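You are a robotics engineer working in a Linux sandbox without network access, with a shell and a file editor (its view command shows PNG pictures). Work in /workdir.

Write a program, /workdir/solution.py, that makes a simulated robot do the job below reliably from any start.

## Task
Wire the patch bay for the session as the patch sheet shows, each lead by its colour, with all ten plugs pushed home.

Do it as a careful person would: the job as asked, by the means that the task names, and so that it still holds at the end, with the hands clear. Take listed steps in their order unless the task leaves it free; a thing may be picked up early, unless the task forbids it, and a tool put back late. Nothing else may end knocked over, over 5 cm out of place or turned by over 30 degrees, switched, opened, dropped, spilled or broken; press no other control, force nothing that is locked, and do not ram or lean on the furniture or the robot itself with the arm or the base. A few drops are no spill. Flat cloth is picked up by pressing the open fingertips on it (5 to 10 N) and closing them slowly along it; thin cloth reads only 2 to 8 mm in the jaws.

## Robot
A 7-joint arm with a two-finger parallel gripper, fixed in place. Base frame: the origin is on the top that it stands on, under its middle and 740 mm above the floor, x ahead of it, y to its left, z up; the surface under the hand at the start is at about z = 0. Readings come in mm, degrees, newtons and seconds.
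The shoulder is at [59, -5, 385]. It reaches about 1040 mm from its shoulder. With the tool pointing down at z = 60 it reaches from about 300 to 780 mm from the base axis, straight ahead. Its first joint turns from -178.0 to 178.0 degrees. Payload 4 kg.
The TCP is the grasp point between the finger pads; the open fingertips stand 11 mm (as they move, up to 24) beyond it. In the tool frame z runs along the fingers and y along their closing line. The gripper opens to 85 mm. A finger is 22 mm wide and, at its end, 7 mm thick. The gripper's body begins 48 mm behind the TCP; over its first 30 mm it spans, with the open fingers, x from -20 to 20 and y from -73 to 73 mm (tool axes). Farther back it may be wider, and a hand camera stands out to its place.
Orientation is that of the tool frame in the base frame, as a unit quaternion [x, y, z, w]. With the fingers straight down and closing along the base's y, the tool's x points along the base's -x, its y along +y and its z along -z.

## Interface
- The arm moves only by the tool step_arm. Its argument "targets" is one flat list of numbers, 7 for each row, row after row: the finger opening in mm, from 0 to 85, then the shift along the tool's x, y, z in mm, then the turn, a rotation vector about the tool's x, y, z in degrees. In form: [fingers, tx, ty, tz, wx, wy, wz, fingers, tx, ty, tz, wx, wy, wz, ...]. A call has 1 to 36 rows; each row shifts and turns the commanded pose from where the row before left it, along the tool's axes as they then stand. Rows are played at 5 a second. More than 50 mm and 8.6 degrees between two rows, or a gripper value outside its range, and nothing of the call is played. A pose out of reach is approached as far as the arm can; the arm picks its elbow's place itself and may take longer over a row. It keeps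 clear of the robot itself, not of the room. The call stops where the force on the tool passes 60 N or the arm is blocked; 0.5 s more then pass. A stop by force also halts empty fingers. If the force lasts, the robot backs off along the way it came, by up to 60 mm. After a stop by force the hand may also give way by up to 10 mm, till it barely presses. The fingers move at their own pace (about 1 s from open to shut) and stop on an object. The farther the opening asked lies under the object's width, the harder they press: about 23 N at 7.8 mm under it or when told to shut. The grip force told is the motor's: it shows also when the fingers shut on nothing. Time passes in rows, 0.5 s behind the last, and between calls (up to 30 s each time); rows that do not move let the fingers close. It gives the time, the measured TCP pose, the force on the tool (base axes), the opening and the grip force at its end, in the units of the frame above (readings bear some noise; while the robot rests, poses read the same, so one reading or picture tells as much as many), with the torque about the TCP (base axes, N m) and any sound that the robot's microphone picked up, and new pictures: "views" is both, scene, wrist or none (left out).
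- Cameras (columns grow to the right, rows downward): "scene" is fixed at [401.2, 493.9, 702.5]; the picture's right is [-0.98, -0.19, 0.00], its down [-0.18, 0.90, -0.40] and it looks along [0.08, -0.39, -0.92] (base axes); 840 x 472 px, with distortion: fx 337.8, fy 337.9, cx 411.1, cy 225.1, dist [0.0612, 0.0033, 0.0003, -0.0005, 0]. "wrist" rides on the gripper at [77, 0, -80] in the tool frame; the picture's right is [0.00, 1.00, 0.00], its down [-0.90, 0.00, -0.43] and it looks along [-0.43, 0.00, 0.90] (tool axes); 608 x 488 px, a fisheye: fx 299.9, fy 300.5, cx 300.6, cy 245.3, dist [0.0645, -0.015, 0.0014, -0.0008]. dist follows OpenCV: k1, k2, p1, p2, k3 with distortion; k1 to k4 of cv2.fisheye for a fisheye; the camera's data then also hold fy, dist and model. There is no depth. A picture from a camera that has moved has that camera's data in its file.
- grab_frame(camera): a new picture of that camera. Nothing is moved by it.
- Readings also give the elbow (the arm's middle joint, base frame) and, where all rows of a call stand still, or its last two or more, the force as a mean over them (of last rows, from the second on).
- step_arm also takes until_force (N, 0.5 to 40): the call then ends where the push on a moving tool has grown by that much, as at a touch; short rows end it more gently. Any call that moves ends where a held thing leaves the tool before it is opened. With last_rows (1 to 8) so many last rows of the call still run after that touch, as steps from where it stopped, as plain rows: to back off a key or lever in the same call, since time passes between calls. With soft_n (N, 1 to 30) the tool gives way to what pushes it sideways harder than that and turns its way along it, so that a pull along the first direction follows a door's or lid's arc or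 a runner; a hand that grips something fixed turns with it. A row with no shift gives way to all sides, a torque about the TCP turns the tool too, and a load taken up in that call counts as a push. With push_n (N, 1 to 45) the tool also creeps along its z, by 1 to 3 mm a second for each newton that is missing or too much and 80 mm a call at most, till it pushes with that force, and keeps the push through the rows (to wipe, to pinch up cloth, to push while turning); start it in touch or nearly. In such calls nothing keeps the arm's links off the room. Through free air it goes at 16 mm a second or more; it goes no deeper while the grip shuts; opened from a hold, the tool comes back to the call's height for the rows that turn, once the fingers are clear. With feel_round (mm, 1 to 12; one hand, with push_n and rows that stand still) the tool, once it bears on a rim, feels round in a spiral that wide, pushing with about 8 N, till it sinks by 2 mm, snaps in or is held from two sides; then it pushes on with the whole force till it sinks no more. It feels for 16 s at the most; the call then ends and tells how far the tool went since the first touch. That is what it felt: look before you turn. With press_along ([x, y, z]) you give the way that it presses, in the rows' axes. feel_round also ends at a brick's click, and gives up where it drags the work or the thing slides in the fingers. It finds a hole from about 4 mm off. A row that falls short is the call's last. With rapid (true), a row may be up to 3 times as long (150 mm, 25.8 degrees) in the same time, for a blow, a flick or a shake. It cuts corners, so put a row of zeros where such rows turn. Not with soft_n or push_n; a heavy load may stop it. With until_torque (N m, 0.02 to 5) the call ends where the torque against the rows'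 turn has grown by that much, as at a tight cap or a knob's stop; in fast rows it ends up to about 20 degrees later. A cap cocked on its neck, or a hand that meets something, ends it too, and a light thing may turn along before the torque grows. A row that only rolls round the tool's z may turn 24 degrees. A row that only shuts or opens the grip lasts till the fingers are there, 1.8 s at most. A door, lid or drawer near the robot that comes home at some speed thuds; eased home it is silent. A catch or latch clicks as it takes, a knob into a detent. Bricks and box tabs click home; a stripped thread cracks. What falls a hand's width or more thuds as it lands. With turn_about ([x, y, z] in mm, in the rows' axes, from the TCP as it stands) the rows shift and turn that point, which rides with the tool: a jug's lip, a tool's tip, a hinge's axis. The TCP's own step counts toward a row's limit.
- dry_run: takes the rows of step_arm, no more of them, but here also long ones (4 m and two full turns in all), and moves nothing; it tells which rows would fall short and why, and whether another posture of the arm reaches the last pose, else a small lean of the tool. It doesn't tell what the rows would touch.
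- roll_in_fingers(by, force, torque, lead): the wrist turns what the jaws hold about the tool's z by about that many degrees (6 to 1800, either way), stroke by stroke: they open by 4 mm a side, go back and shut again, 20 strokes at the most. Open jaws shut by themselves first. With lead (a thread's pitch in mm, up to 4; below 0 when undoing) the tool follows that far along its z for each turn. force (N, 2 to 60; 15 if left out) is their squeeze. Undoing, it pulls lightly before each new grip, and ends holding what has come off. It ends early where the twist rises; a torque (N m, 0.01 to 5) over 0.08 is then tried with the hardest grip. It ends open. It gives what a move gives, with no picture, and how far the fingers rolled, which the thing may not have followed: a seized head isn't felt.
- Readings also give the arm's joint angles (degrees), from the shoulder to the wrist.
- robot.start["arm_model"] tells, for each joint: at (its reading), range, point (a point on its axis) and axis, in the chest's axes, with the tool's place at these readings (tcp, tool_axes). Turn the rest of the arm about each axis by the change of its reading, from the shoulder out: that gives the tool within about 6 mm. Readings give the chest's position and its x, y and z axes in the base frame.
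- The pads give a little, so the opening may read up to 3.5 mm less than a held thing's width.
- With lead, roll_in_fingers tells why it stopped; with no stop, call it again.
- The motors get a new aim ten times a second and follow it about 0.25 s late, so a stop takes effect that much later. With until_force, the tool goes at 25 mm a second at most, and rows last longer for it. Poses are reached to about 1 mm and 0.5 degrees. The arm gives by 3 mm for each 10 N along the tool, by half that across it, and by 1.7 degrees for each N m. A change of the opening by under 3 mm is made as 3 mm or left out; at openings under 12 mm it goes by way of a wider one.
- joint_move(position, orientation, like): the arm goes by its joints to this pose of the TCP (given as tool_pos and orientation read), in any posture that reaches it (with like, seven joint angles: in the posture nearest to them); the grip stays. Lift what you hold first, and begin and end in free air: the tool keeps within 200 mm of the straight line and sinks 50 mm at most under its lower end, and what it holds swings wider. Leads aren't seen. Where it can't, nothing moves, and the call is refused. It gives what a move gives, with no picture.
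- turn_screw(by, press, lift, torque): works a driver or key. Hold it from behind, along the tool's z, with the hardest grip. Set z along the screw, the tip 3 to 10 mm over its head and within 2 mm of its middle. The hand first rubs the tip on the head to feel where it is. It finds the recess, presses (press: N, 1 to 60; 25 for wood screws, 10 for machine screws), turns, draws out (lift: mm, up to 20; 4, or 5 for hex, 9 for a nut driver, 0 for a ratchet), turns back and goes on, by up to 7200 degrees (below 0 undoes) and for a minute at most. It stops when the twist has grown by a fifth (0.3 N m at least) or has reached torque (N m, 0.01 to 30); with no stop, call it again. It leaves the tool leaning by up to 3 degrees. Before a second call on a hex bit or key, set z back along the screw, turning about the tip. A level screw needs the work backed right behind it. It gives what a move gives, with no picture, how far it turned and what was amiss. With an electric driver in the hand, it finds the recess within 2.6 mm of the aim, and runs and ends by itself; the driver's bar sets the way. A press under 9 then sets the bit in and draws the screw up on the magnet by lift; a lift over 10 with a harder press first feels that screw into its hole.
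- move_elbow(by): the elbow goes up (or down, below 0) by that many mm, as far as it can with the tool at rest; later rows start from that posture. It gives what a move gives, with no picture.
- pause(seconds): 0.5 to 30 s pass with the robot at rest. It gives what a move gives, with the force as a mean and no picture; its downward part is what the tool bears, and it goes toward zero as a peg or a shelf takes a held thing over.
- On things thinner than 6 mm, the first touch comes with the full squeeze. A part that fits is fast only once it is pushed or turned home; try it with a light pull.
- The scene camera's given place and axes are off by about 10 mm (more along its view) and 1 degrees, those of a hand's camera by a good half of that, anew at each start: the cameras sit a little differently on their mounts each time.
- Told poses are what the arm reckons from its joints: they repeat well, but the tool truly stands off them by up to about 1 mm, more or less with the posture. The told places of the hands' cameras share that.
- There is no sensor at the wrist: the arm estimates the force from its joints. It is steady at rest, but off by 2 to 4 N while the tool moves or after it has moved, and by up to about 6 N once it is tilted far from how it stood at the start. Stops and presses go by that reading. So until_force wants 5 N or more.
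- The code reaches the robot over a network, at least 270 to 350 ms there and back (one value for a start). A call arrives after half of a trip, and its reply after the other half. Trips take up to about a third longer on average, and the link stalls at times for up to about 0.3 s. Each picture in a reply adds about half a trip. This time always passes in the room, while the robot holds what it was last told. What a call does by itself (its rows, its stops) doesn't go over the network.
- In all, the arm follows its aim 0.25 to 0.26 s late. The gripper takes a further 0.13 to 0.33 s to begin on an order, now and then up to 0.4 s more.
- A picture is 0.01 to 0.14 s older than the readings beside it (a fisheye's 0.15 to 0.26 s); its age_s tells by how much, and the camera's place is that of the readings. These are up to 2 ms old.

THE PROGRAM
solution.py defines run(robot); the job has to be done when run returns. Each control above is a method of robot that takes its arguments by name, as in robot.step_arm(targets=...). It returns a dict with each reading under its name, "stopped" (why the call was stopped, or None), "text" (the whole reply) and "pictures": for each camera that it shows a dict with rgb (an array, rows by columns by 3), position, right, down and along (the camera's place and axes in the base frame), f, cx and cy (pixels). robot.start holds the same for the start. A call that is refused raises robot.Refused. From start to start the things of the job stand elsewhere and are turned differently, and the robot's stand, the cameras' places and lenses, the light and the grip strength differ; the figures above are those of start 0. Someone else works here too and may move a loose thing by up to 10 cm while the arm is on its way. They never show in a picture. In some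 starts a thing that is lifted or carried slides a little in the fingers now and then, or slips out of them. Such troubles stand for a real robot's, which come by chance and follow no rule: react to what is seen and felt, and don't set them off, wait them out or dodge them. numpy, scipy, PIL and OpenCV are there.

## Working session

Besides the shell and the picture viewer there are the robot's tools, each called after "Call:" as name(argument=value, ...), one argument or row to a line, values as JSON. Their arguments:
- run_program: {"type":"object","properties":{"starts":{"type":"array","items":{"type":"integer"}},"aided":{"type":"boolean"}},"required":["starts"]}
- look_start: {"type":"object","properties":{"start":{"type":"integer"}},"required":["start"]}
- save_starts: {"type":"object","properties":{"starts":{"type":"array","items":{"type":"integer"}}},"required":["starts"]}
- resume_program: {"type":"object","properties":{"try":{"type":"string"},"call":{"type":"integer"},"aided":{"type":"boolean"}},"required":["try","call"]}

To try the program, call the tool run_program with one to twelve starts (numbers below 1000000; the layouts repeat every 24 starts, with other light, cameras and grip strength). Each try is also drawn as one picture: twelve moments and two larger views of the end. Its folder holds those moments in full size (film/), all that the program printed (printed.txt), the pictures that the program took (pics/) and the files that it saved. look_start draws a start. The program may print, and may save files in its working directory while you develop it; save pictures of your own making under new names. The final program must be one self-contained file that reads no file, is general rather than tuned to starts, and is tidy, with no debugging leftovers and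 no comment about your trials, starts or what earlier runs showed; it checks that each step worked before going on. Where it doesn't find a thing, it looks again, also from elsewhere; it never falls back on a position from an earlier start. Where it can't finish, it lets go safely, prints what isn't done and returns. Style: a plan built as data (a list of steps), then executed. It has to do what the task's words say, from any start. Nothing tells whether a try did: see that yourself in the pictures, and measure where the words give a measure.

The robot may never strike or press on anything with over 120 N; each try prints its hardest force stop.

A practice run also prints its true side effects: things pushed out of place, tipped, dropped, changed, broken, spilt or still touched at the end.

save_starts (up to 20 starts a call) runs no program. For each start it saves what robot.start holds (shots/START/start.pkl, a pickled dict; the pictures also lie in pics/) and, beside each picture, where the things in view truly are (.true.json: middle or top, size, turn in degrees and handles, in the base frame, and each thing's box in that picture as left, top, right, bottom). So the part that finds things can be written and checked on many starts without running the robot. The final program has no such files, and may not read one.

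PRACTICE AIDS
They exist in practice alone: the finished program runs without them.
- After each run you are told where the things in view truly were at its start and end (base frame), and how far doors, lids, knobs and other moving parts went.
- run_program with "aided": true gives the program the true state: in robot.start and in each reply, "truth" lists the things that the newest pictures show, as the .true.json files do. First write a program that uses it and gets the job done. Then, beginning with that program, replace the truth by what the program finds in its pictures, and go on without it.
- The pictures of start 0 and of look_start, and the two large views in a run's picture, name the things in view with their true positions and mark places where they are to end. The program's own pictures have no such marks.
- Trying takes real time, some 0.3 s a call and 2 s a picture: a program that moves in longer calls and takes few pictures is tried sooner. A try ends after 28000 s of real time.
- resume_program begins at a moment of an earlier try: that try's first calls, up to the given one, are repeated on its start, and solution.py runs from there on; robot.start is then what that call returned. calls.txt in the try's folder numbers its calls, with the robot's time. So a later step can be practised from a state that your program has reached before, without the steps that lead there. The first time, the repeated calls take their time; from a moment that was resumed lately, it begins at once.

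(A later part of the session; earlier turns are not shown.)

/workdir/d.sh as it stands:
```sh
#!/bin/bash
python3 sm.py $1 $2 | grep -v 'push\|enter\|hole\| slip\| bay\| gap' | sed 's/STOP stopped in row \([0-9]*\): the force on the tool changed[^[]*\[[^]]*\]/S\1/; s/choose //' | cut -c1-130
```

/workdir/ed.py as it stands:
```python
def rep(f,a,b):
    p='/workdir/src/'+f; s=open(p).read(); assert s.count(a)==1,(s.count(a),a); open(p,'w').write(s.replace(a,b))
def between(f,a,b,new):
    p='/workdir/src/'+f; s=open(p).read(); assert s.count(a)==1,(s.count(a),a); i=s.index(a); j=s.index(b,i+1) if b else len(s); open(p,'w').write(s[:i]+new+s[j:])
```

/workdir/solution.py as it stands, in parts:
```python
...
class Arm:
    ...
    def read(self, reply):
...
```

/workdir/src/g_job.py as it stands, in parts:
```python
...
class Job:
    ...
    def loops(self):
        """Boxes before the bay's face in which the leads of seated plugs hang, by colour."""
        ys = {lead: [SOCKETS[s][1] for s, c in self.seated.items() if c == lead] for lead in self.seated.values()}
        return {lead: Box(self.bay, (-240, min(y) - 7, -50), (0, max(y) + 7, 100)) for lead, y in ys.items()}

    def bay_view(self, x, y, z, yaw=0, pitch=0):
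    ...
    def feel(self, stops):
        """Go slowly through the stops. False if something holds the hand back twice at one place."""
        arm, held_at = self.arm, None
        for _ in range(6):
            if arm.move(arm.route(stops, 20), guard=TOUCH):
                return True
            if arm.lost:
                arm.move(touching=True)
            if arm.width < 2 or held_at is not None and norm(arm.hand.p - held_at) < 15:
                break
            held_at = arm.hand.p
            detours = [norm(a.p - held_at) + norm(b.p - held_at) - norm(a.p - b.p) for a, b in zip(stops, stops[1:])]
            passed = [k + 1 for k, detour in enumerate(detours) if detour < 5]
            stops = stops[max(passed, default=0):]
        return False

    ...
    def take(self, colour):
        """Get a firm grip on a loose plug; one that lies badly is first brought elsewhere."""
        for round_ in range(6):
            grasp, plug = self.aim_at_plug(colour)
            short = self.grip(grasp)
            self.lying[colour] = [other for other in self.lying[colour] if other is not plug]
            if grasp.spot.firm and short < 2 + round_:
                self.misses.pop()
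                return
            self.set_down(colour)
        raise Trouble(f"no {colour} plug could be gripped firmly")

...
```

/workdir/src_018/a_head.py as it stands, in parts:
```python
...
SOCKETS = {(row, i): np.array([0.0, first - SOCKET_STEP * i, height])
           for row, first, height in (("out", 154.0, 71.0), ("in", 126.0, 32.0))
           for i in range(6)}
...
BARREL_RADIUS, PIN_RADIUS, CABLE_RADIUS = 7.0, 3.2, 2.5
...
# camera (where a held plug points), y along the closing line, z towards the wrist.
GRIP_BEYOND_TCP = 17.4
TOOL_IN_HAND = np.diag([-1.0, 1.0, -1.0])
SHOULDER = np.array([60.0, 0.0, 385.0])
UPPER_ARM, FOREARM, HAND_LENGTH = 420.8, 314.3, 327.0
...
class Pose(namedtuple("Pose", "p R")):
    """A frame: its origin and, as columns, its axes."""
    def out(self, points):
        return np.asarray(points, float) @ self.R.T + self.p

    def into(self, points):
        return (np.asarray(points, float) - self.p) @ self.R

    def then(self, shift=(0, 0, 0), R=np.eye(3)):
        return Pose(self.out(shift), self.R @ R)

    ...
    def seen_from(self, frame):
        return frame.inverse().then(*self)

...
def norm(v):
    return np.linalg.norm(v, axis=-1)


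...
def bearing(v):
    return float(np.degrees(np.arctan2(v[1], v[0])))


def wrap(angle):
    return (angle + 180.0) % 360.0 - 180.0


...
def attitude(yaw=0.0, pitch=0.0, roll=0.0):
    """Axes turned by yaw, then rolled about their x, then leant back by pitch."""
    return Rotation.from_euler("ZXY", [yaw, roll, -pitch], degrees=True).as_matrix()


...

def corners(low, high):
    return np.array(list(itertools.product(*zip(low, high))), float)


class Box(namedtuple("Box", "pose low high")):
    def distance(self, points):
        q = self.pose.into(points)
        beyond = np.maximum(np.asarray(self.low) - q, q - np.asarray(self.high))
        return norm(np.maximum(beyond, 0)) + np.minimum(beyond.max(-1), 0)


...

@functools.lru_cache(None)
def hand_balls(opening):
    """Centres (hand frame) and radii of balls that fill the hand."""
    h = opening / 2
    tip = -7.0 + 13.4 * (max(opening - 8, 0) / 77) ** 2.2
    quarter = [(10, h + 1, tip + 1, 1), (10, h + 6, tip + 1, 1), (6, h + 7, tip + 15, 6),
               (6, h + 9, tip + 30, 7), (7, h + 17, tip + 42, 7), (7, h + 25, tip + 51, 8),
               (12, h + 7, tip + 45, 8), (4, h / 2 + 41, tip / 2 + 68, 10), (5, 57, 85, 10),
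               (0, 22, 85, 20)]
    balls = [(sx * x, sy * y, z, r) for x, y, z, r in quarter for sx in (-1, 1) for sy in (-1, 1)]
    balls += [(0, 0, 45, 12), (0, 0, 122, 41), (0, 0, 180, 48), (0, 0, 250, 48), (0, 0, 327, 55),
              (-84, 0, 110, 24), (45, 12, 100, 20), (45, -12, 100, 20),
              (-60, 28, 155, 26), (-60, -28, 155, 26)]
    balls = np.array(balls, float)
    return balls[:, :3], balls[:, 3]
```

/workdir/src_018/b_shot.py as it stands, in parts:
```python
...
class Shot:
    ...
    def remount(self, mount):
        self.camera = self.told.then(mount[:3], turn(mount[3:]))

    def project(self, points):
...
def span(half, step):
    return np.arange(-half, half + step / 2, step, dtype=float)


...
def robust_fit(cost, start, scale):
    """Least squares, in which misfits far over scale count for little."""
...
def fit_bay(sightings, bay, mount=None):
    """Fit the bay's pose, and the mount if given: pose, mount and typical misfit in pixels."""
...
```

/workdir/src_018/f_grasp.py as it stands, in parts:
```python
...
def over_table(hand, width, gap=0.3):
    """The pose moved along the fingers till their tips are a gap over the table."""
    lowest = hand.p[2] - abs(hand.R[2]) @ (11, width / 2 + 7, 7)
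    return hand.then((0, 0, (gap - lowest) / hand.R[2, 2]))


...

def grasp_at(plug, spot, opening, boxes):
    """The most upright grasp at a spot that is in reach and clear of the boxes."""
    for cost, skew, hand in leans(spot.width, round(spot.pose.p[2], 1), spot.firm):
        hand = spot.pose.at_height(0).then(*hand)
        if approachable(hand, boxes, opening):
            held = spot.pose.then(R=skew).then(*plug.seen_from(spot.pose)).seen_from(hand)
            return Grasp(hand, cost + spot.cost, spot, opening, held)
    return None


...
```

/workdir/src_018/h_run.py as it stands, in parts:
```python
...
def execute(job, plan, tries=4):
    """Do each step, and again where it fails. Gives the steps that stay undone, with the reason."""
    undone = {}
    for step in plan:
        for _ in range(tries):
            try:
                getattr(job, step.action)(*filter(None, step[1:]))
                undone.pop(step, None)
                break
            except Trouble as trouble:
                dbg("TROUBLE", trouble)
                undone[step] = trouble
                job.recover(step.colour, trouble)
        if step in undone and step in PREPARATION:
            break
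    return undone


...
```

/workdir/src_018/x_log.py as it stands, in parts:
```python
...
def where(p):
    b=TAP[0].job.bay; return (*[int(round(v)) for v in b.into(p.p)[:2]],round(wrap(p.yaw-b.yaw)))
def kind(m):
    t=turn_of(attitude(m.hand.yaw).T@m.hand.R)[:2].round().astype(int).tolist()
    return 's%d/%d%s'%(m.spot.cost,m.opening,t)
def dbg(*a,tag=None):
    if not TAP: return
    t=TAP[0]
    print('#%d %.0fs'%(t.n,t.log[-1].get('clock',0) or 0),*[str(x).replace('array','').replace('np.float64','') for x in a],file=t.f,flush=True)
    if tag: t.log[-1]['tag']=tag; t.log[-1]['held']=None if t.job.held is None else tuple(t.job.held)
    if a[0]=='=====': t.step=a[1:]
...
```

View /workdir/runs/018_start16/film.png

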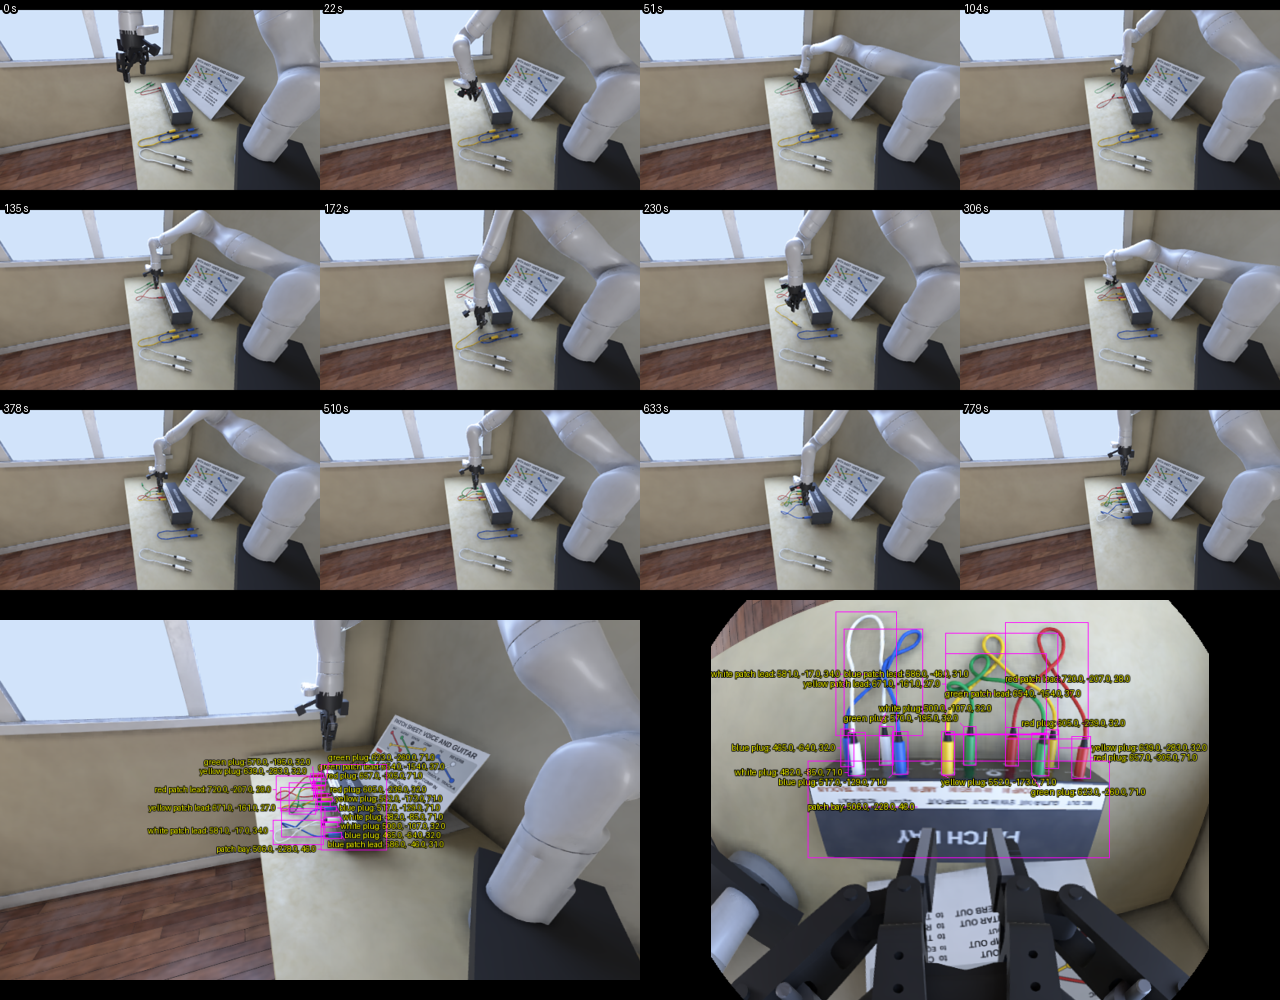

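```bash
cd /workdir && cat src/b_shot.py src/c_sheet.py
```

```text
# ---------------------------------------------------------------- pictures

class Shot:
    """A picture with its camera. mount is the camera's shift and turn on its mount."""

    def __init__(self, picture, mount=np.zeros(6), hand=None, opening=OPEN):
        self.rgb = np.asarray(picture["rgb"], np.float32)
        u, _, v = np.linalg.svd(np.array([picture[k] for k in ("right", "down", "along")]).T)
        self.told = Pose(np.array(picture["position"], float), u @ v)
        self.focal = np.array([picture["f"], picture.get("fy", picture["f"])])
        self.centre = np.array([picture["cx"], picture["cy"]])
        self.dist = np.r_[picture.get("dist", []), np.zeros(5)]
        self.fisheye = picture.get("model") == "fisheye"
        self.hand, self.opening = hand, opening
        self.remount(mount)

    def remount(self, mount):
        self.camera = self.told.then(mount[:3], turn(mount[3:]))

    def project(self, points):
        q = self.camera.into(points)
        k = self.dist
        if self.fisheye:
            r = np.maximum(norm(q[..., :2]), 1e-9)
            t = np.minimum(np.arctan2(r, q[..., 2]), 1.6)
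            xy = q[..., :2] * (t * np.polyval([*k[3::-1], 1], t * t) / r)[..., None]
        else:
            a, b = np.moveaxis(np.clip(q[..., :2] / np.maximum(q[..., 2:], 1e-3), -4, 4), -1, 0)
            r2 = a * a + b * b
            gain = np.polyval([k[4], k[1], k[0], 1], r2)
            xy = np.stack([a * gain + 2 * k[2] * a * b + k[3] * (r2 + 2 * a * a),
                           b * gain + 2 * k[3] * a * b + k[2] * (r2 + 2 * b * b)], -1)
        return xy * self.focal + self.centre

    def sample(self, points, image=None):
        """The picture's values (or those of an image like it) at points in space."""
        image = self.rgb if image is None else image
        pixels = self.project(points).astype(np.float32)
        values = cv2.remap(image, pixels.reshape(-1, pixels.shape[-2], 2), None, cv2.INTER_LINEAR)
        return values.reshape(pixels.shape[:-1] + image.shape[2:])

    def clear_view(self, boxes=()):
        """1 where neither the lens's rim nor the hand nor one of the boxes fills the picture."""
        rows, columns = self.rgb.shape[:2]
        mask = np.full((rows, columns), not self.fisheye, np.float32)
        if self.fisheye:
            cv2.circle(mask, tuple(self.centre.astype(int)), int(1.09 * self.focal[0]), 1, -1)
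        if self.hand is not None:
            h = self.opening / 2
            parts = [((-12, h - 0.5, -8), (12, h + 8, 32)), ((-13, h, 2), (13, h + 14, 32)),
                     ((-15, h, 24), (15, h + 19, 60)), ((-15, h, 35), (15, h + 34, 60)),
                     ((-15, h, 50), (15, h + 48, 80)), ((-20, -65, 64), (20, 65, 90))]
            flipped = self.hand.then(R=attitude(180))
            boxes = [*boxes, *(Box(side, *part) for part in parts for side in (self.hand, flipped))]
        for box in boxes:
            lattice = np.stack(np.meshgrid(*np.linspace(box.low, box.high, 6).T), -1)
            pixels = self.project(box.pose.out(lattice.reshape(-1, 3)))
            cv2.fillConvexPoly(mask, cv2.convexHull(np.round(pixels).astype(np.int32)), 0)
        return mask


def plane(pose, xs, ys):
    """Points on a frame's xy plane: one row for each y, one column for each x."""
    x, y = np.meshgrid(xs, ys)
    return pose.out(np.stack([x, y, np.zeros_like(x)], -1))


def span(half, step):
    return np.arange(-half, half + step / 2, step, dtype=float)


def blur(image, sigma):
    return cv2.GaussianBlur(np.asarray(image, np.float32), (0, 0), sigma)


def ramp(value, low, high):
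    return np.clip((value - low) / (high - low), 0, 1).astype(np.float32)


def correlation(a, b):
    return float(unit(a - a.mean()) @ unit(b - b.mean()))


def match(image, template):
    """Correlation of an odd-sized template, centred on each pixel of the image."""
    grain = np.indices(image.shape).sum(0) % 2 * 4    # keeps plain areas from scoring
    score = cv2.matchTemplate((image + grain).astype(np.float32), template.astype(np.float32),
                              cv2.TM_CCOEFF_NORMED)
    return np.pad(score, [(n // 2, n // 2) for n in template.shape])


def peaks(score, least, apart):
    """Rows and columns of the local maxima over least, the best first."""
    top = cv2.dilate(score, np.ones((2 * apart + 1,) * 2, np.uint8))
    found = np.argwhere((score == top) & (score > least))
    return found[np.argsort(-score[tuple(found.T)])]


def summit(three):
    """Where the parabola through three values peaks, from the middle one."""
    a, b, c = three
    return float(np.clip(0.5 * (a - c) / min(a - 2 * b + c, -1e-9), -1, 1))


def robust_fit(cost, start, scale):
    """Least squares, in which misfits far over scale count for little."""
    def shifted(v):
        return cost(start + v - 1)

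    plain = least_squares(shifted, np.ones(len(start))).x
    return start + least_squares(shifted, plain, loss="soft_l1", f_scale=scale).x - 1


# ---------------------------------------------------------------- finding the bay

def bay_top_shade(x, y):
    """Brightness of the bay's top: a white strip in front, a title on the dark rest."""
    return np.where(x < 36, 1.0, np.where((abs(x - 76) < 11) & (abs(y) < 79), 0.55, 0.0))


def bay_likeness(shot, bay):
    """How well a picture agrees with a dark box at this pose on a lighter table."""
    lid = bay.then((BAY_DEPTH / 2, 0, BAY_HEIGHT))
    points = plane(lid, span(100, 5), span(230, 5))
    eye, q = bay.into(shot.camera.p), bay.into(points)
    box = bay_box(bay)
    with np.errstate(divide="ignore", invalid="ignore"):
        hits = (np.array([box.low, box.high])[:, None, None] - eye) / (q - eye)
    on_box = hits.min(0).max(-1) < hits.max(0).min(-1)
    on_top = box.distance(points) < 0.1
    model = np.where(on_top, bay_top_shade(q[..., 0], q[..., 1]), np.where(on_box, -0.2, 0.75))
    rgb = shot.sample(points)
    seen = rgb.sum(-1) > 3
    dark = seen & on_top & (abs(q[..., 0] - 78) < 30) & (abs(q[..., 1]) < 150)
    if seen.mean() < 0.7 or dark.sum() < 300:
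        return 0.0
    rgb = np.log(blur(rgb, 1) + 10)
    grey, blueness, model = rgb.mean(-1), rgb[..., 2] - rgb[..., 0], blur(model, 1)
    return np.mean([correlation(model[seen], grey[seen]), correlation(model[dark], grey[dark]),
                    correlation(on_box[seen], blueness[seen])])


def bay_guesses(shot):
    """Rough poses of the bay from its top, as (likeness, pose)."""
    step = 6.0
    points = plane(flat_pose(450, 0, 0, BAY_HEIGHT), span(660, step), span(840, step))
    grey = np.log(shot.sample(points, blur(shot.rgb.mean(-1), 1)) + 10)
    guesses = []
    for yaw in range(0, 360, 4):
        q = flat_pose(0, 0, yaw).into(plane(BASE, span(204, step), span(204, step)))
        inside = ((abs(q[..., 0]) < BAY_DEPTH / 2) & (abs(q[..., 1]) < BAY_LENGTH / 2)) * 1.0
        shade = bay_top_shade(q[..., 0] + BAY_DEPTH / 2, q[..., 1])
        weight = inside / inside.sum()
        shade -= (shade * weight).sum()
        spread = cv2.filter2D(grey * grey, -1, weight) - cv2.filter2D(grey, -1, weight) ** 2
        score = cv2.filter2D(grey, -1, shade * weight) / np.sqrt(
            (spread + 0.01) * (shade * shade * weight).sum(), dtype=np.float32)
        for r, c in peaks(score, 0.45, 4)[:10]:
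            guesses.append(flat_pose(*points[r, c, :2], yaw).then((-BAY_DEPTH / 2, 0, 0)))
    return sorted(((bay_likeness(shot, g), g) for g in guesses), key=lambda g: -g[0])


def bay_by_strip(shot, bay):
    """The bay's pose, set right by the white strip on its top; None if that is away."""
    step = 0.5
    xs, grey, seen = span(70, step), np.log(shot.rgb.mean(-1) + 10), shot.clear_view()
    best, found = 0.5, None
    for yaw in span(7, 0.2):
        turned = bay.then(R=attitude(yaw))
        points = plane(turned.at_height(STRIP_HEIGHT), xs, span(180, 4))
        slope = blur(np.gradient(shot.sample(points, grey), axis=1), 2) * 6
        weight = cv2.erode(shot.sample(points, seen), np.ones((3, 15), np.uint8))
        profile = (slope * weight).sum(0) / np.maximum(weight.sum(0), 15)
        shifts = span(25, step)
        front, back = (np.interp(shifts + edge, xs, profile) for edge in STRIP_EDGES)
        score = front - 0.5 * back
        if score.max() > best:
            best, found = score.max(), turned.then((shifts[score.argmax()], 0, 0))
    if found is None:
        return None
    ys, shifts = span(320, 2), span(120, 2)
    points = plane(found.at_height(STRIP_HEIGHT), np.add.outer(STRIP_EDGES, (-3, 3)).ravel(), ys)
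    is_strip = ramp(shot.sample(points, grey) @ (-1, 1, 1, -1), 0.3, 1.0) - 0.5
    is_strip *= shot.sample(points, seen).min(1)
    score = (abs(ys - shifts[:, None]) < BAY_LENGTH / 2 - 2) @ is_strip
    moved = score.max() > score[len(shifts) // 2] + 4
    return found.then(shifts[np.argmax(score - 0.01 * abs(shifts))] * Y) if moved else found


def face_plane(bay, middle, half_width, half_height, step):
    face = bay.then(middle, np.array([Y, Z, X]).T)
    return plane(face, span(half_width, step), span(half_height, step))


def ring_template(half, step):
    radius = norm(plane(BASE, span(half, step), span(half, step)))
    return blur((radius > RING_RADII[0]) & (radius < RING_RADII[1]), 0.8 / step)


def find_hole(shot, bay, socket):
    """How far a socket's hole is from its place on the face; None if it doesn't show."""
    points = face_plane(bay, SOCKETS[socket], 18, 12, 0.25)
    score = match(shot.sample(points, shot.rgb.mean(-1)), ring_template(7.5, 0.25))
    found = peaks(score, 0.7, 20)
    return bay.into(points[tuple(found[0])]) - SOCKETS[socket] if len(found) else None


def find_rings(shot, bay):
    """The bright rings of empty sockets, as points on the plane of the bay's face."""
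    step = 0.5
    points = face_plane(bay, BAY_HEIGHT / 2 * Z, 260, 100, step)
    score = match(shot.sample(points, shot.rgb.mean(-1)), ring_template(11.5, step))
    seen = cv2.blur(shot.sample(points, shot.clear_view()), (33, 33)) > 0.95
    return np.array([points[r, c] + step * (summit(score[r, c - 1:c + 2]) * bay.R[:, 1]
                                            + summit(score[r - 1:r + 2, c]) * Z)
                     for r, c in peaks(score, 0.72, 20) if seen[r, c]]).reshape(-1, 3)


def name_rings(rings, bay, free):
    """Match rings with the whole pattern of free sockets, where the bay is known roughly."""
    found = bay.into(rings)[:, 1:] @ [1, 1j]
    model = np.array([SOCKETS[s][1:] for s in free]) @ [1, 1j]
    matches = set()
    for a, b in itertools.combinations(found, 2):
        for m, n in itertools.permutations(model, 2):
            gain = (b - a) / (n - m)
            if abs(gain - 1) < 0.25 and abs(a - m) < 120:
                miss = abs((a + gain * (model - m))[:, None] - found)
                matches.add(tuple((s, int(row.argmin())) for s, row in zip(free, miss)
                                  if row.min() < 9))
    best = max(matches, key=len, default=())
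    if any(len(other) == len(best) and not set(other) & set(best) for other in matches):
        return {}
    return {s: rings[i] for s, i in best}


def near_rings(rings, bay, free, within):
    """Match rings with the free sockets that are expected right there."""
    named = {}
    for s in free:
        miss = norm(rings - bay.out(SOCKETS[s]))
        if len(rings) and miss.min() < within:
            named[s] = rings[miss.argmin()]
    return named


def sighting(shot, named):
    """Named rings as (shot, their places on the bay, their pixels)."""
    return shot, np.array([SOCKETS[s] for s in named]), shot.project(list(named.values()))


def fit_bay(sightings, bay, mount=None):
    """Fit the bay's pose, and the mount if given: pose, mount and typical misfit in pixels."""
    def moved(v):
        return bay.then((*v[:2], 0), attitude(v[2]))

    def misfit(v):
        if mount is not None:
            for shot, _, _ in sightings:
                shot.remount(v[3:])
        return np.concatenate([(shot.project(moved(v).out(places)) - pixels).ravel()
                               for shot, places, pixels in sightings])

    def cost(v):
        return np.r_[misfit(v), 0.01 * v[:3], 0.02 * v[3:6], 0.2 * v[6:]]

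    v = robust_fit(cost, np.zeros(3) if mount is None else np.r_[0, 0, 0, mount], 0.6)
    return moved(v), v[3:], float(np.percentile(abs(misfit(v)), 80))


# ---------------------------------------------------------------- reading the sheet

def read_sheet(shot, bay):
    """The sheet's pose and the two sockets of each colour, or None."""
    step = 2.5
    paper = cv2.medianBlur(shot.rgb.astype(np.uint8), 45)
    tint = np.log((blur(shot.rgb, 1) + 10) / (paper + np.float32(10)))
    marked = blur(np.minimum(norm(tint), 1.0) * shot.clear_view(), 2.5)
    middle = bay.then((270, 0, 0))
    grid = plane(middle, span(380, step), span(560, step))
    layers = {z: shot.sample(grid + z * Z, marked) for z in {d[2] for d in SHEET_DOTS.values()}}
    dots = np.array(list(SHEET_DOTS.values()))
    guesses = []
    for yaw in span(40, 1.25):
        shifts = np.round(dots @ attitude(yaw).T / step).astype(int)
        score = np.mean([np.roll(layers[dot[2]], (-dy, -dx), (0, 1))
                         for dot, (dx, dy, _) in zip(dots, shifts)], 0)
        guesses += [(score[r, c], flat_pose(*grid[r, c, :2], bay.yaw + yaw))
                    for r, c in peaks(score, 0.5, 3)[:5]]
    names, tints = list(DOT_TINTS), np.array(list(DOT_TINTS.values()))
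    for _, sheet in sorted(guesses, key=lambda g: -g[0]):
        miss = norm(shot.sample(sheet.out(dots), tint)[:, None] - tints)
        wiring = {colour: [s for s, k in zip(SHEET_DOTS, miss.argmin(1)) if names[k] == colour]
                  for colour in COLOURS}
        if (miss.min(1).max() < 0.6 and all(len(pair) == 2 for pair in wiring.values())
                and shot.sample(sheet.out(dots), shot.clear_view()).min() > 0.5):
            return sheet, wiring
    return None
```

```bash
cd /workdir && ./d.sh 018_start21 72:100 | head -30; grep -A14 -m1 'grip s0' <(sed -n '/green (.out/,$p' runs/018_start71/dbg.txt) | cut -c1-170; sed -n '/^#89 /,/^#107 /p' runs/017_start37/dbg.txt | cut -c1-170 | head -20
```

```text
73 ===== green (out,1)
73 [((-8,331,18),(146,s110/18[24,0])),((-21,371,18),(160,s110/18[33,0]))]
74 [((-7,331,18),(146,s110/18[24,0])),((-20,371,18),(160,s110/18[33,0]))]
78 grip s110/18[24,0] short -0.7 w 6.5 [-37. -0. -2.8] [-1. 1. -1.]
78 park (-70,240,0) (-33,240,0) 2
79 S7 [0.2,1.1,-1.8]
80 S1 [0.0,3.3,-2.5]
80 TROUBLE the lead is caught
86 ===== green (out,1)
86 [((-7,331,18),(191,s110/18[24,0]))]
87 [((-7,328,29),(103,s50/26[13,-19])),((-54,382,44),(166,s50/26[15,-39]))]
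88 [((-6,329,29),(109,s50/26[13,-19])),((-53,383,45),(160,s50/26[15,-39]))]
92 grip s50/26[13,-19] short 0.8 w 13.7 [ 4.9 0. -8.7] [ 1. 1. -1.]
92 park (-50,255,15) (-58,253,11) 2
96 [((-50,255,15),(14,s0/26[9,0]))]
97 [((-51,256,12),(18,s0/26[12,0])),((-77,350,33),(168,s110/18[36,0]))]
#94 355s   grip s0/26[18, 0] short 0.8 w 13.7 [ 5.5 -0.  -5.2] [-0. -3.  3.]
#96 369s   bay [-0.5 -1. ] 0.2 5
#97 373s   hole [-0.   0.2] roll 0.0
#97 373s   slip [ 1. -0.]
#98 377s     enter [ 9.8  0.3 -0.3] [-1.6 -0.3 -1.9]
#99 379s     push [17.6 -0.2  0.5] [-6.8 -1.9  1.9] 0 []
#100 382s     push [19.9 -0.1  1.3] [-14.4  -0.8   1.6] 0 []
#101 384s     push [21.5  0.   2.1] [-15.   -1.6   3.4] 0 []
#102 386s    STOP stopped in row 5: the held thing left the tool; the commanded pose is  [670.6, -223.8, 101.4] [-2.2, -1.9, -1.2]
#102 386s     push [29.9  2.3  8.6] [-0.1 -1.5 -0.6] 1 []
#106 394s   gap 8.000000000000032
#110 407s     push [27.1 -0.2  1.1] [-11.8  -1.    3.6] 0 []
#111 409s     push [29.5  0.1  1.2] [-15.8   2.    1.7] 0 ['snap']
#115 416s   gap 0.9999999999999839
#115 416s ===== green ('in', 2)
```

```bash
cd /workdir && cat > bt.py <<'E'
import sys,glob,re,os,numpy as np
R=[]
for d in sorted(glob.glob('/workdir/runs/'+sys.argv[1])):
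    if not os.path.exists(d+'/dbg.txt'): continue
    cur=None
    for l in open(d+'/dbg.txt'):
        m=re.search(r'grip s0/\d+\[(-?\d+), (-?\d+)\] short (\S+) w (\S+) \[(.*?)\]',l)
        if m:
            ro,pi=int(m[1]),int(m[2]); h=[float(v) for v in m[5].split()]; t=np.tan(np.radians(pi))
            bite=7+max(h[2]+t*(x-h[0]) for x in (-9,9))
            cur=[round(bite,1),ro,pi,float(m[3]),float(m[4]),d.split('/')[-1].replace('start',''),l.split()[0],'']; R.append(cur)
        elif cur and ' enter' in l and 'e' not in cur[-1]: cur[-1]+='e'
        elif cur and 'left the tool' in l: cur[-1]+='LOST'
        elif cur and 'TROUBLE' in l: cur[-1]+='!'+l.split('TROUBLE')[1].strip()[:30]; cur=None
        elif ' gap' in l or ' park' in l: cur=None
R.sort()
print(len(R))
for r in R[:22]: print(*r)
print('...')
for r in R[22:]:
    if r[-1] not in('e',''): print(*r)
E
python3 bt.py '01[6-8]*'
```

```text
370
-1.7 12 -5 5.6 13.2 016_23 #355 
-0.7 9 0 4.7 13.5 016_23 #92 
-0.1 15 5 1.6 12.7 017_37 #88 eLOST
0.1 18 0 3.9 12.9 016_23 #347 
0.3 18 0 0.5 12.9 016_23 #266 eLOST
1.1 9 0 3.1 13.7 016_7 #55 
1.8 18 0 0.8 13.7 018_71 #94 eLOST
1.9 18 0 0.9 13.6 017_15 #77 e
2.0 18 0 0.4 13.6 017_30 #86 e
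2.2 18 0 0.4 13.9 017_1 #182 e
2.3 15 -5 0.5 13.6 017_30 #17 e
2.4 -18 0 1.1 14.0 018_21 #166 e
2.5 0 0 3.6 14.1 018_16 #43 
2.6 0 0 3.4 13.9 016_11 #42 
2.6 9 0 4.9 14.0 016_6 #70 
2.6 18 0 0.4 14.0 016_6 #111 e
2.7 18 0 -0.2 14.1 018_51 #71 e
2.8 18 0 0.1 13.6 016_13 #89 e
2.9 0 0 2.8 14.1 016_5 #73 
2.9 18 0 -0.9 14.1 016_17 #95 e
2.9 18 0 -0.5 13.6 016_13 #180 e
3.0 9 0 1.4 13.6 016_0 #123 e
...
3.8 15 -5 0.9 13.9 016_23 #146 !the plug sits badly in the fin
4.2 9 0 -0.5 13.9 016_14 #148 !the plug sits badly in the fin
6.6 -3 5 -1.0 13.4 016_17 #59 !the lead is caught
```

```bash
cd /workdir && python3 - <<'E'
from ed import *
f='f_grasp.py'
between(f,'@functools.lru_cache(None)\ndef leans','def grasp_at','''def bite(rod):
    """How far the pads reach past the axis of a rod with this pose in the hand."""
    along, _, up = rod.out(np.outer(span(18, 1), X)).T
    return FINGERTIP + up[abs(along) < 9.5].max(initial=-FINGERTIP)


@functools.lru_cache(None)
def leans(width, height, firm):
    """The ways to pinch a rod along x at some height, the most upright first: cost, skew and hand."""
    found = []
    for skew, pitch, roll in itertools.product((0, -15, 15), range(-5 if firm else -35, 46, 5), span(36, 3)):
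        rod = Pose(height * Z, attitude(skew, 0, roll))
        hand = over_table(rod.then(R=attitude(0, pitch)), width)
        depth, deepest = FINGERTIP + hand.into(rod.p)[2], bite(rod.seen_from(hand))
        if depth >= 2.2 if firm else deepest >= (3.0 if width > 2 * PIN_RADIUS else 0.8):
            if depth < 4.5:    # a shallow grasp needs the fingertips right on the table
                hand = over_table(hand, width, -0.8)
            cost = abs(skew) + max(pitch, -3 * pitch) + 1.5 * abs(roll) + 8 * (firm and deepest < 3)
            found.append((cost, rod.R, hand))
    return sorted(found, key=lambda way: way[0])


''')
rep(f,'(11, width / 2 + 7, 7)','(11, width / 2 + 7, FINGERTIP)')
f='a_head.py'
rep(f,'GRIP_BEYOND_TCP = 17.4\n','GRIP_BEYOND_TCP = 17.4\nFINGERTIP = 7.0                              # beyond the origin\n')
rep(f,'tip = -7.0 + 13.4','tip = -FINGERTIP + 13.4')
f='g_job.py'
rep(f,'if grasp.spot.firm and short < 2 + round_:','if grasp.spot.firm and short < 2 + round_ and bite(self.held) > 2.3 - 0.2 * round_:')
f='h_run.py'
rep(f,'except Trouble as trouble:','except (Trouble, job.arm.robot.Refused) as trouble:')
f='b_shot.py'
between(f,'def fit_bay',None,'''def fit_bay(sightings, bay, mount):
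    """Fit the bay's pose and the camera's mount: both, and the typical misfit in pixels."""
    def moved(v):
        return bay.then((*v[:2], 0), attitude(v[2]))

    def misfit(v):
        for shot, _, _ in sightings:
            shot.remount(v[3:])
        return np.concatenate([(shot.project(moved(v).out(places)) - pixels).ravel()
                               for shot, places, pixels in sightings])

    def cost(v):
        return np.r_[misfit(v), 0.01 * v[:3], 0.02 * v[3:6], 0.2 * v[6:]]

    v = robust_fit(cost, np.r_[0, 0, 0, mount], 0.6)
    return moved(v), v[3:], float(np.percentile(abs(misfit(v)), 80))


''')
E
grep -n 'fit_bay' src/[a-h]_*.py; sed -n '/^def bite/,/^def firm_grasp/p' src/f_grasp.py | tail -14
cat > fin.sh <<'E'
#!/bin/bash
cd /workdir; cat src/[a-h]_*.py | grep -v '^ *dbg(' | sed -e :a -e '/^\n*$/{$d;N;ba' -e '}' > solution.py; python3 -c "import solution"; grep -c 'dbg\|where(p\|kind(' solution.py; wc -l solution.py
E
chmod +x fin.sh; ./mk.sh src/x_log.py; python3 t15.py | grep ' > ' | cut -c1-200
```

```text
src/b_shot.py:252:def fit_bay(sightings, bay, mount):
src/g_job.py:120:                bay, mount, misfit = fit_bay(sightings, bay, mount)
    return sorted(found, key=lambda way: way[0])


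def grasp_at(plug, spot, opening, boxes):
    """The most upright grasp at a spot that is in reach and clear of the boxes."""
    for cost, skew, hand in leans(spot.width, round(spot.pose.p[2], 1), spot.firm):
        hand = spot.pose.at_height(0).then(*hand)
        if approachable(hand, boxes, opening):
            held = spot.pose.then(R=skew).then(*plug.seen_from(spot.pose)).seen_from(hand)
            return Grasp(hand, cost + spot.cost, spot, opening, held)
    return None


def firm_grasp(plug, boxes):
0 Ri1 | Yo3 | Go1 -1,324,6 s110/18[18,0] > -69,239,0h-32,239,0 c18 w2 | Bi5 | Wi4 2.1
3 Ri1 | Yo3 | Go1 | Bi5 190,-325,17 s50/26[-13,-19] > -50,-330,0h-57,-330,0 c0 w2 | Wi4 1.9
4 Ri1 | Yo3 | Go1 -55,319,30 s110/18[27,0] > -95,255,30h-62,272,29 c22 w2 | Bi5 | Wi4 1.4
5 Yo3 | Ri1 | Go1 45,348,45 s50/26[13,-19] > -50,270,45h-55,264,41 c22 w2 | Bi5 | Wi4 0.9
6 Ri1 79,269,-18 s110/18[13,19] > -120,165,-45h-92,137,-45 c0 wNone | Yo3 | Go1 | Bi5 | Wi4 2.0
7 Ri1 90,255,-7 s110/18[12,5] > -95,135,45h-68,161,45 c0 wNone | Yo3 | Go1 182,304,-1 s110/18[21,-5] > -119,209,0h-83,209,0 c22 w3 | Bi5 | Wi4 5.0
8 Ri1 NONE 25,229,-3 | Yo3 | Go1 107,357,-10 s110/18[24,0] > -70,255,0h-32,254,0 c22 w3 | Bi5 | Wi4 125,-376,24 s50/26[0,-35] > -50,-375,30h-57,-379,30 c0 w2 4.3
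9 Ri1 | Yo3 | Go1 | Bi5 121,-345,25 s50/26[-13,-19] > -49,-345,30h-56,-348,30 c0 w2 | Wi4 1.3
10 Ri1 | Yo3 18,-270,146 s50/26[3,10] > -50,-270,0h-54,-269,0 c4 w2 | Go1 | Bi5 | Wi4 2.1
11 Ri1 | Yo3 | Go1 39,370,3 s110/18[27,0] > -69,269,14h-34,278,15 c22 w2 | Bi5 | Wi4 3.1
13 Ri1 | Yo3 | Go1 110,339,-4 s110/18[21,0] > -120,210,0h-82,209,0 c22 w3 | Bi5 | Wi4 2.1
14 Ri1 | Yo3 | Go1 7,365,5 s110/18[27,0] > -49,255,30h-17,273,29 c13 w2 | Bi5 | Wi4 2.5
16 Ri1 | Yo3 | Go1 -47,345,41 s50/26[13,-24] > -49,270,45h-55,264,42 c18 w2 | Bi5 | Wi4 2.8
17 Ri1 | Yo3 | Go1 -65,298,5 s110/18[21,0] > -50,270,30h-17,287,29 c27 w2 | Bi5 | Wi4 1.6
21 Ri1 | Yo3 | Go1 -7,330,18 s110/18[24,0] > -69,239,0h-32,239,0 c13 w2 | Bi5 | Wi4 1.3
22 Ri1 | Yo3 | Go1 63,368,-18 s110/18[21,0] > -50,240,-15h-14,230,-14 c9 w2 | Bi5 | Wi4 1.5
23 Ri1 23,276,-7 s90/26[3,20] > -95,135,-59h-89,124,-60 c0 w3 | Yo3 | Go1 74,352,11 s110/18[27,0] > -119,209,0h-82,209,0 c22 w3 | Bi5 | Wi4 4.7
```

```bash
cd /workdir && ./fin.sh && rm -rf src_019 && cp -r src src_019 && awk 'length>110{print FILENAME": "FNR": "length}' solution.py; python3 - <<'E'
import ast,re
s=open('/workdir/solution.py').read(); t=ast.parse(s)
names=set()
for n in ast.walk(t):
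    if isinstance(n,(ast.FunctionDef,ast.ClassDef)): names.add(n.name)
    if isinstance(n,ast.Name) and isinstance(n.ctx,ast.Store): names.add(n.id)
    if isinstance(n,ast.Attribute) and isinstance(n.ctx,ast.Store): names.add(n.attr)
print([n for n in names if len(re.findall(r'\b%s\b'%n,s))<2])
for f in ast.walk(t):
    if isinstance(f,ast.FunctionDef):
        st={n.id for n in ast.walk(f) if isinstance(n,ast.Name) and isinstance(n.ctx,ast.Store)}|{a.arg for a in f.args.args}
        ld={n.id for n in ast.walk(f) if isinstance(n,ast.Name) and isinstance(n.ctx,ast.Load)}
        if st-ld-{'_','self'}: print(f.name,st-ld)
E
grep -n '#' solution.py | grep -v '# ----' | cut -c1-150 | sed 's/  */ /g' | head -70
```

```text
0
1510 solution.py
solution.py: 928: 114
solution.py: 962: 117
solution.py: 1186: 114
['corners', 'run']
19:# The bay's frame: origin under the middle of its face, x into it, y to the left, z up.
28:# The sheet's frame is like the bay's. Its diagram has a dot for each socket.
35:# A plug along its axis, from the middle of its barrel.
40:HUES = {"red": (0.86, 0.13), "yellow": (0.11, -0.8), # log(R / G), log(B / G)
43:# The hand's frame: origin where a plug's axis lies between the pads, x away from the
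44:# camera (where a held plug points), y along the closing line, z towards the wrist.
46:FINGERTIP = 7.0 # beyond the origin
53:TOUCH = 9.0 # a felt move ends at this force
55:PUSH_AHEAD = 15.0 # aiming so far ahead of a plug pushes with about 16 N
56:GIVE = np.array([0.0, 0.04, -0.21]) # what offsets the arm's give, for each newton of push
166:WELL_HELD = flat_pose(5, 0, 0) # a plug in the hand
167:ROBOT_BOXES = [Box(BASE, (-80, -120, 62), (124, 238, 104)), # mounting plate
168: Box(BASE, (-98, -60, 0), (98, 60, 70)), # pedestal
170: Box(BASE, (10, -50, 100), (110, 50, 440)), # the arm's column
171: Box(BASE, (-80, 145, 100), (0, 225, 1000))] # mast
276: grain = np.indices(image.shape).sum(0) % 2 * 4 # keeps plain areas from scoring
506: faintest = np.clip(0.5 * np.log(265 / (table[..., 2] + 10.0)), 0.09, 0.22) # less in a glare
517: parts = [((-17.5, 17.5), (0.8, 5.5), 2, (0.55, 0, 0)), # barrel
518: ((-17, 17), (9, 12), 0, (-0.35, 0, 0)), # beside it
519: ((-29, -22), (0.5, 2), 3, (-0.2, 0.22, 0)), # boot
521: ((-43, -33), (0.3, 1.3), 0, (0.18, -0.1, 0)), # cable
523: ((21.5, 27), (3, 6), 4, (-0.2, 0, 0)), # before the barrel
524: ((27, 47), (0.5, 2), 0, (-0.1, 0, 0.12)), # pin
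755: # In free air the hand rests where the robot aims, which keeps our reckoning true.
793:# Where a lead can be pinched. Only a firm grip on the barrel will do for plugging in.
795:Grasp = namedtuple("Grasp", "hand cost spot opening held") # held: the plug in the hand's frame
842: if depth < 4.5: # a shallow grasp needs the fingertips right on the table
902: self.seated = {} # socket: colour of the plug in it
903: self.home = set() # sockets whose plug went home
904: self.lying = {} # colour: poses of its loose plugs, as seen last
905: self.overlaps = set() # pairs of colours of which the first lies on the second
906: self.misses = [] # places where a grasp came to nothing
907: self.parked = [] # places where the next plug to go in has been laid down
908: self.regripped = set() # sockets whose plug had to be gripped anew
909: self.held = None # pose of a held plug in the hand
910: self.taken_at = None # pose of the hand where it took that plug
1186: kink = abs(wrap(plug.yaw - bearing(plug.p - now.out(-140 * X)))) # a tethered lead springs straight
1456: cost += 5 * (sockets[0][0] == "out" and high - low < 140 + x / 5) # over its own plug
1458: cost += 6 * ((later, colour) in overlaps) # drawn from under it
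1459: cost += 2 * (low < places[later][1] < high) # towed across it
1462: if low < SOCKETS[other][1] < high: # towed past it
1464: cost += 5 * (x < 0 and abs(SOCKETS[other][1] - y) < 80) # buried by its lead
```

```bash
cd /workdir && python3 - <<'E'
from ed import *
between('a_head.py','def corners','class Box','')
f='g_job.py'
rep(f,'''        ys = {lead: [SOCKETS[s][1] for s, c in self.seated.items() if c == lead] for lead in self.seated.values()}
''','''        ys = {lead: [SOCKETS[s][1] for s, c in self.seated.items() if c == lead]
              for lead in self.seated.values()}
''')
rep(f,'''            detours = [norm(a.p - held_at) + norm(b.p - held_at) - norm(a.p - b.p) for a, b in zip(stops, stops[1:])]
''','''            detours = [norm(a.p - held_at) + norm(b.p - held_at) - norm(a.p - b.p)
                       for a, b in zip(stops, stops[1:])]
''')
rep(f,'''            kink = abs(wrap(plug.yaw - bearing(plug.p - now.out(-140 * X))))    # a tethered lead springs straight
''','''            kink = abs(wrap(plug.yaw - bearing(plug.p - now.out(-140 * X))))    # it would spring back
''')
E
./fin.sh; rm -rf src_019; cp -r src src_019; cp solution.py final_019.py; sed -n '/^def lean(/,/^def bay_box/p' solution.py
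```

```text
0
1508 solution.py
def lean(up):
    """The least turn that takes z to up."""
    axis = np.cross(Z, up)
    return turn(unit(axis) * np.degrees(np.arctan2(norm(axis), up[2])))


class Box(namedtuple("Box", "pose low high")):
    def distance(self, points):
        q = self.pose.into(points)
        beyond = np.maximum(np.asarray(self.low) - q, q - np.asarray(self.high))
        return norm(np.maximum(beyond, 0)) + np.minimum(beyond.max(-1), 0)


def bay_box(bay):
```

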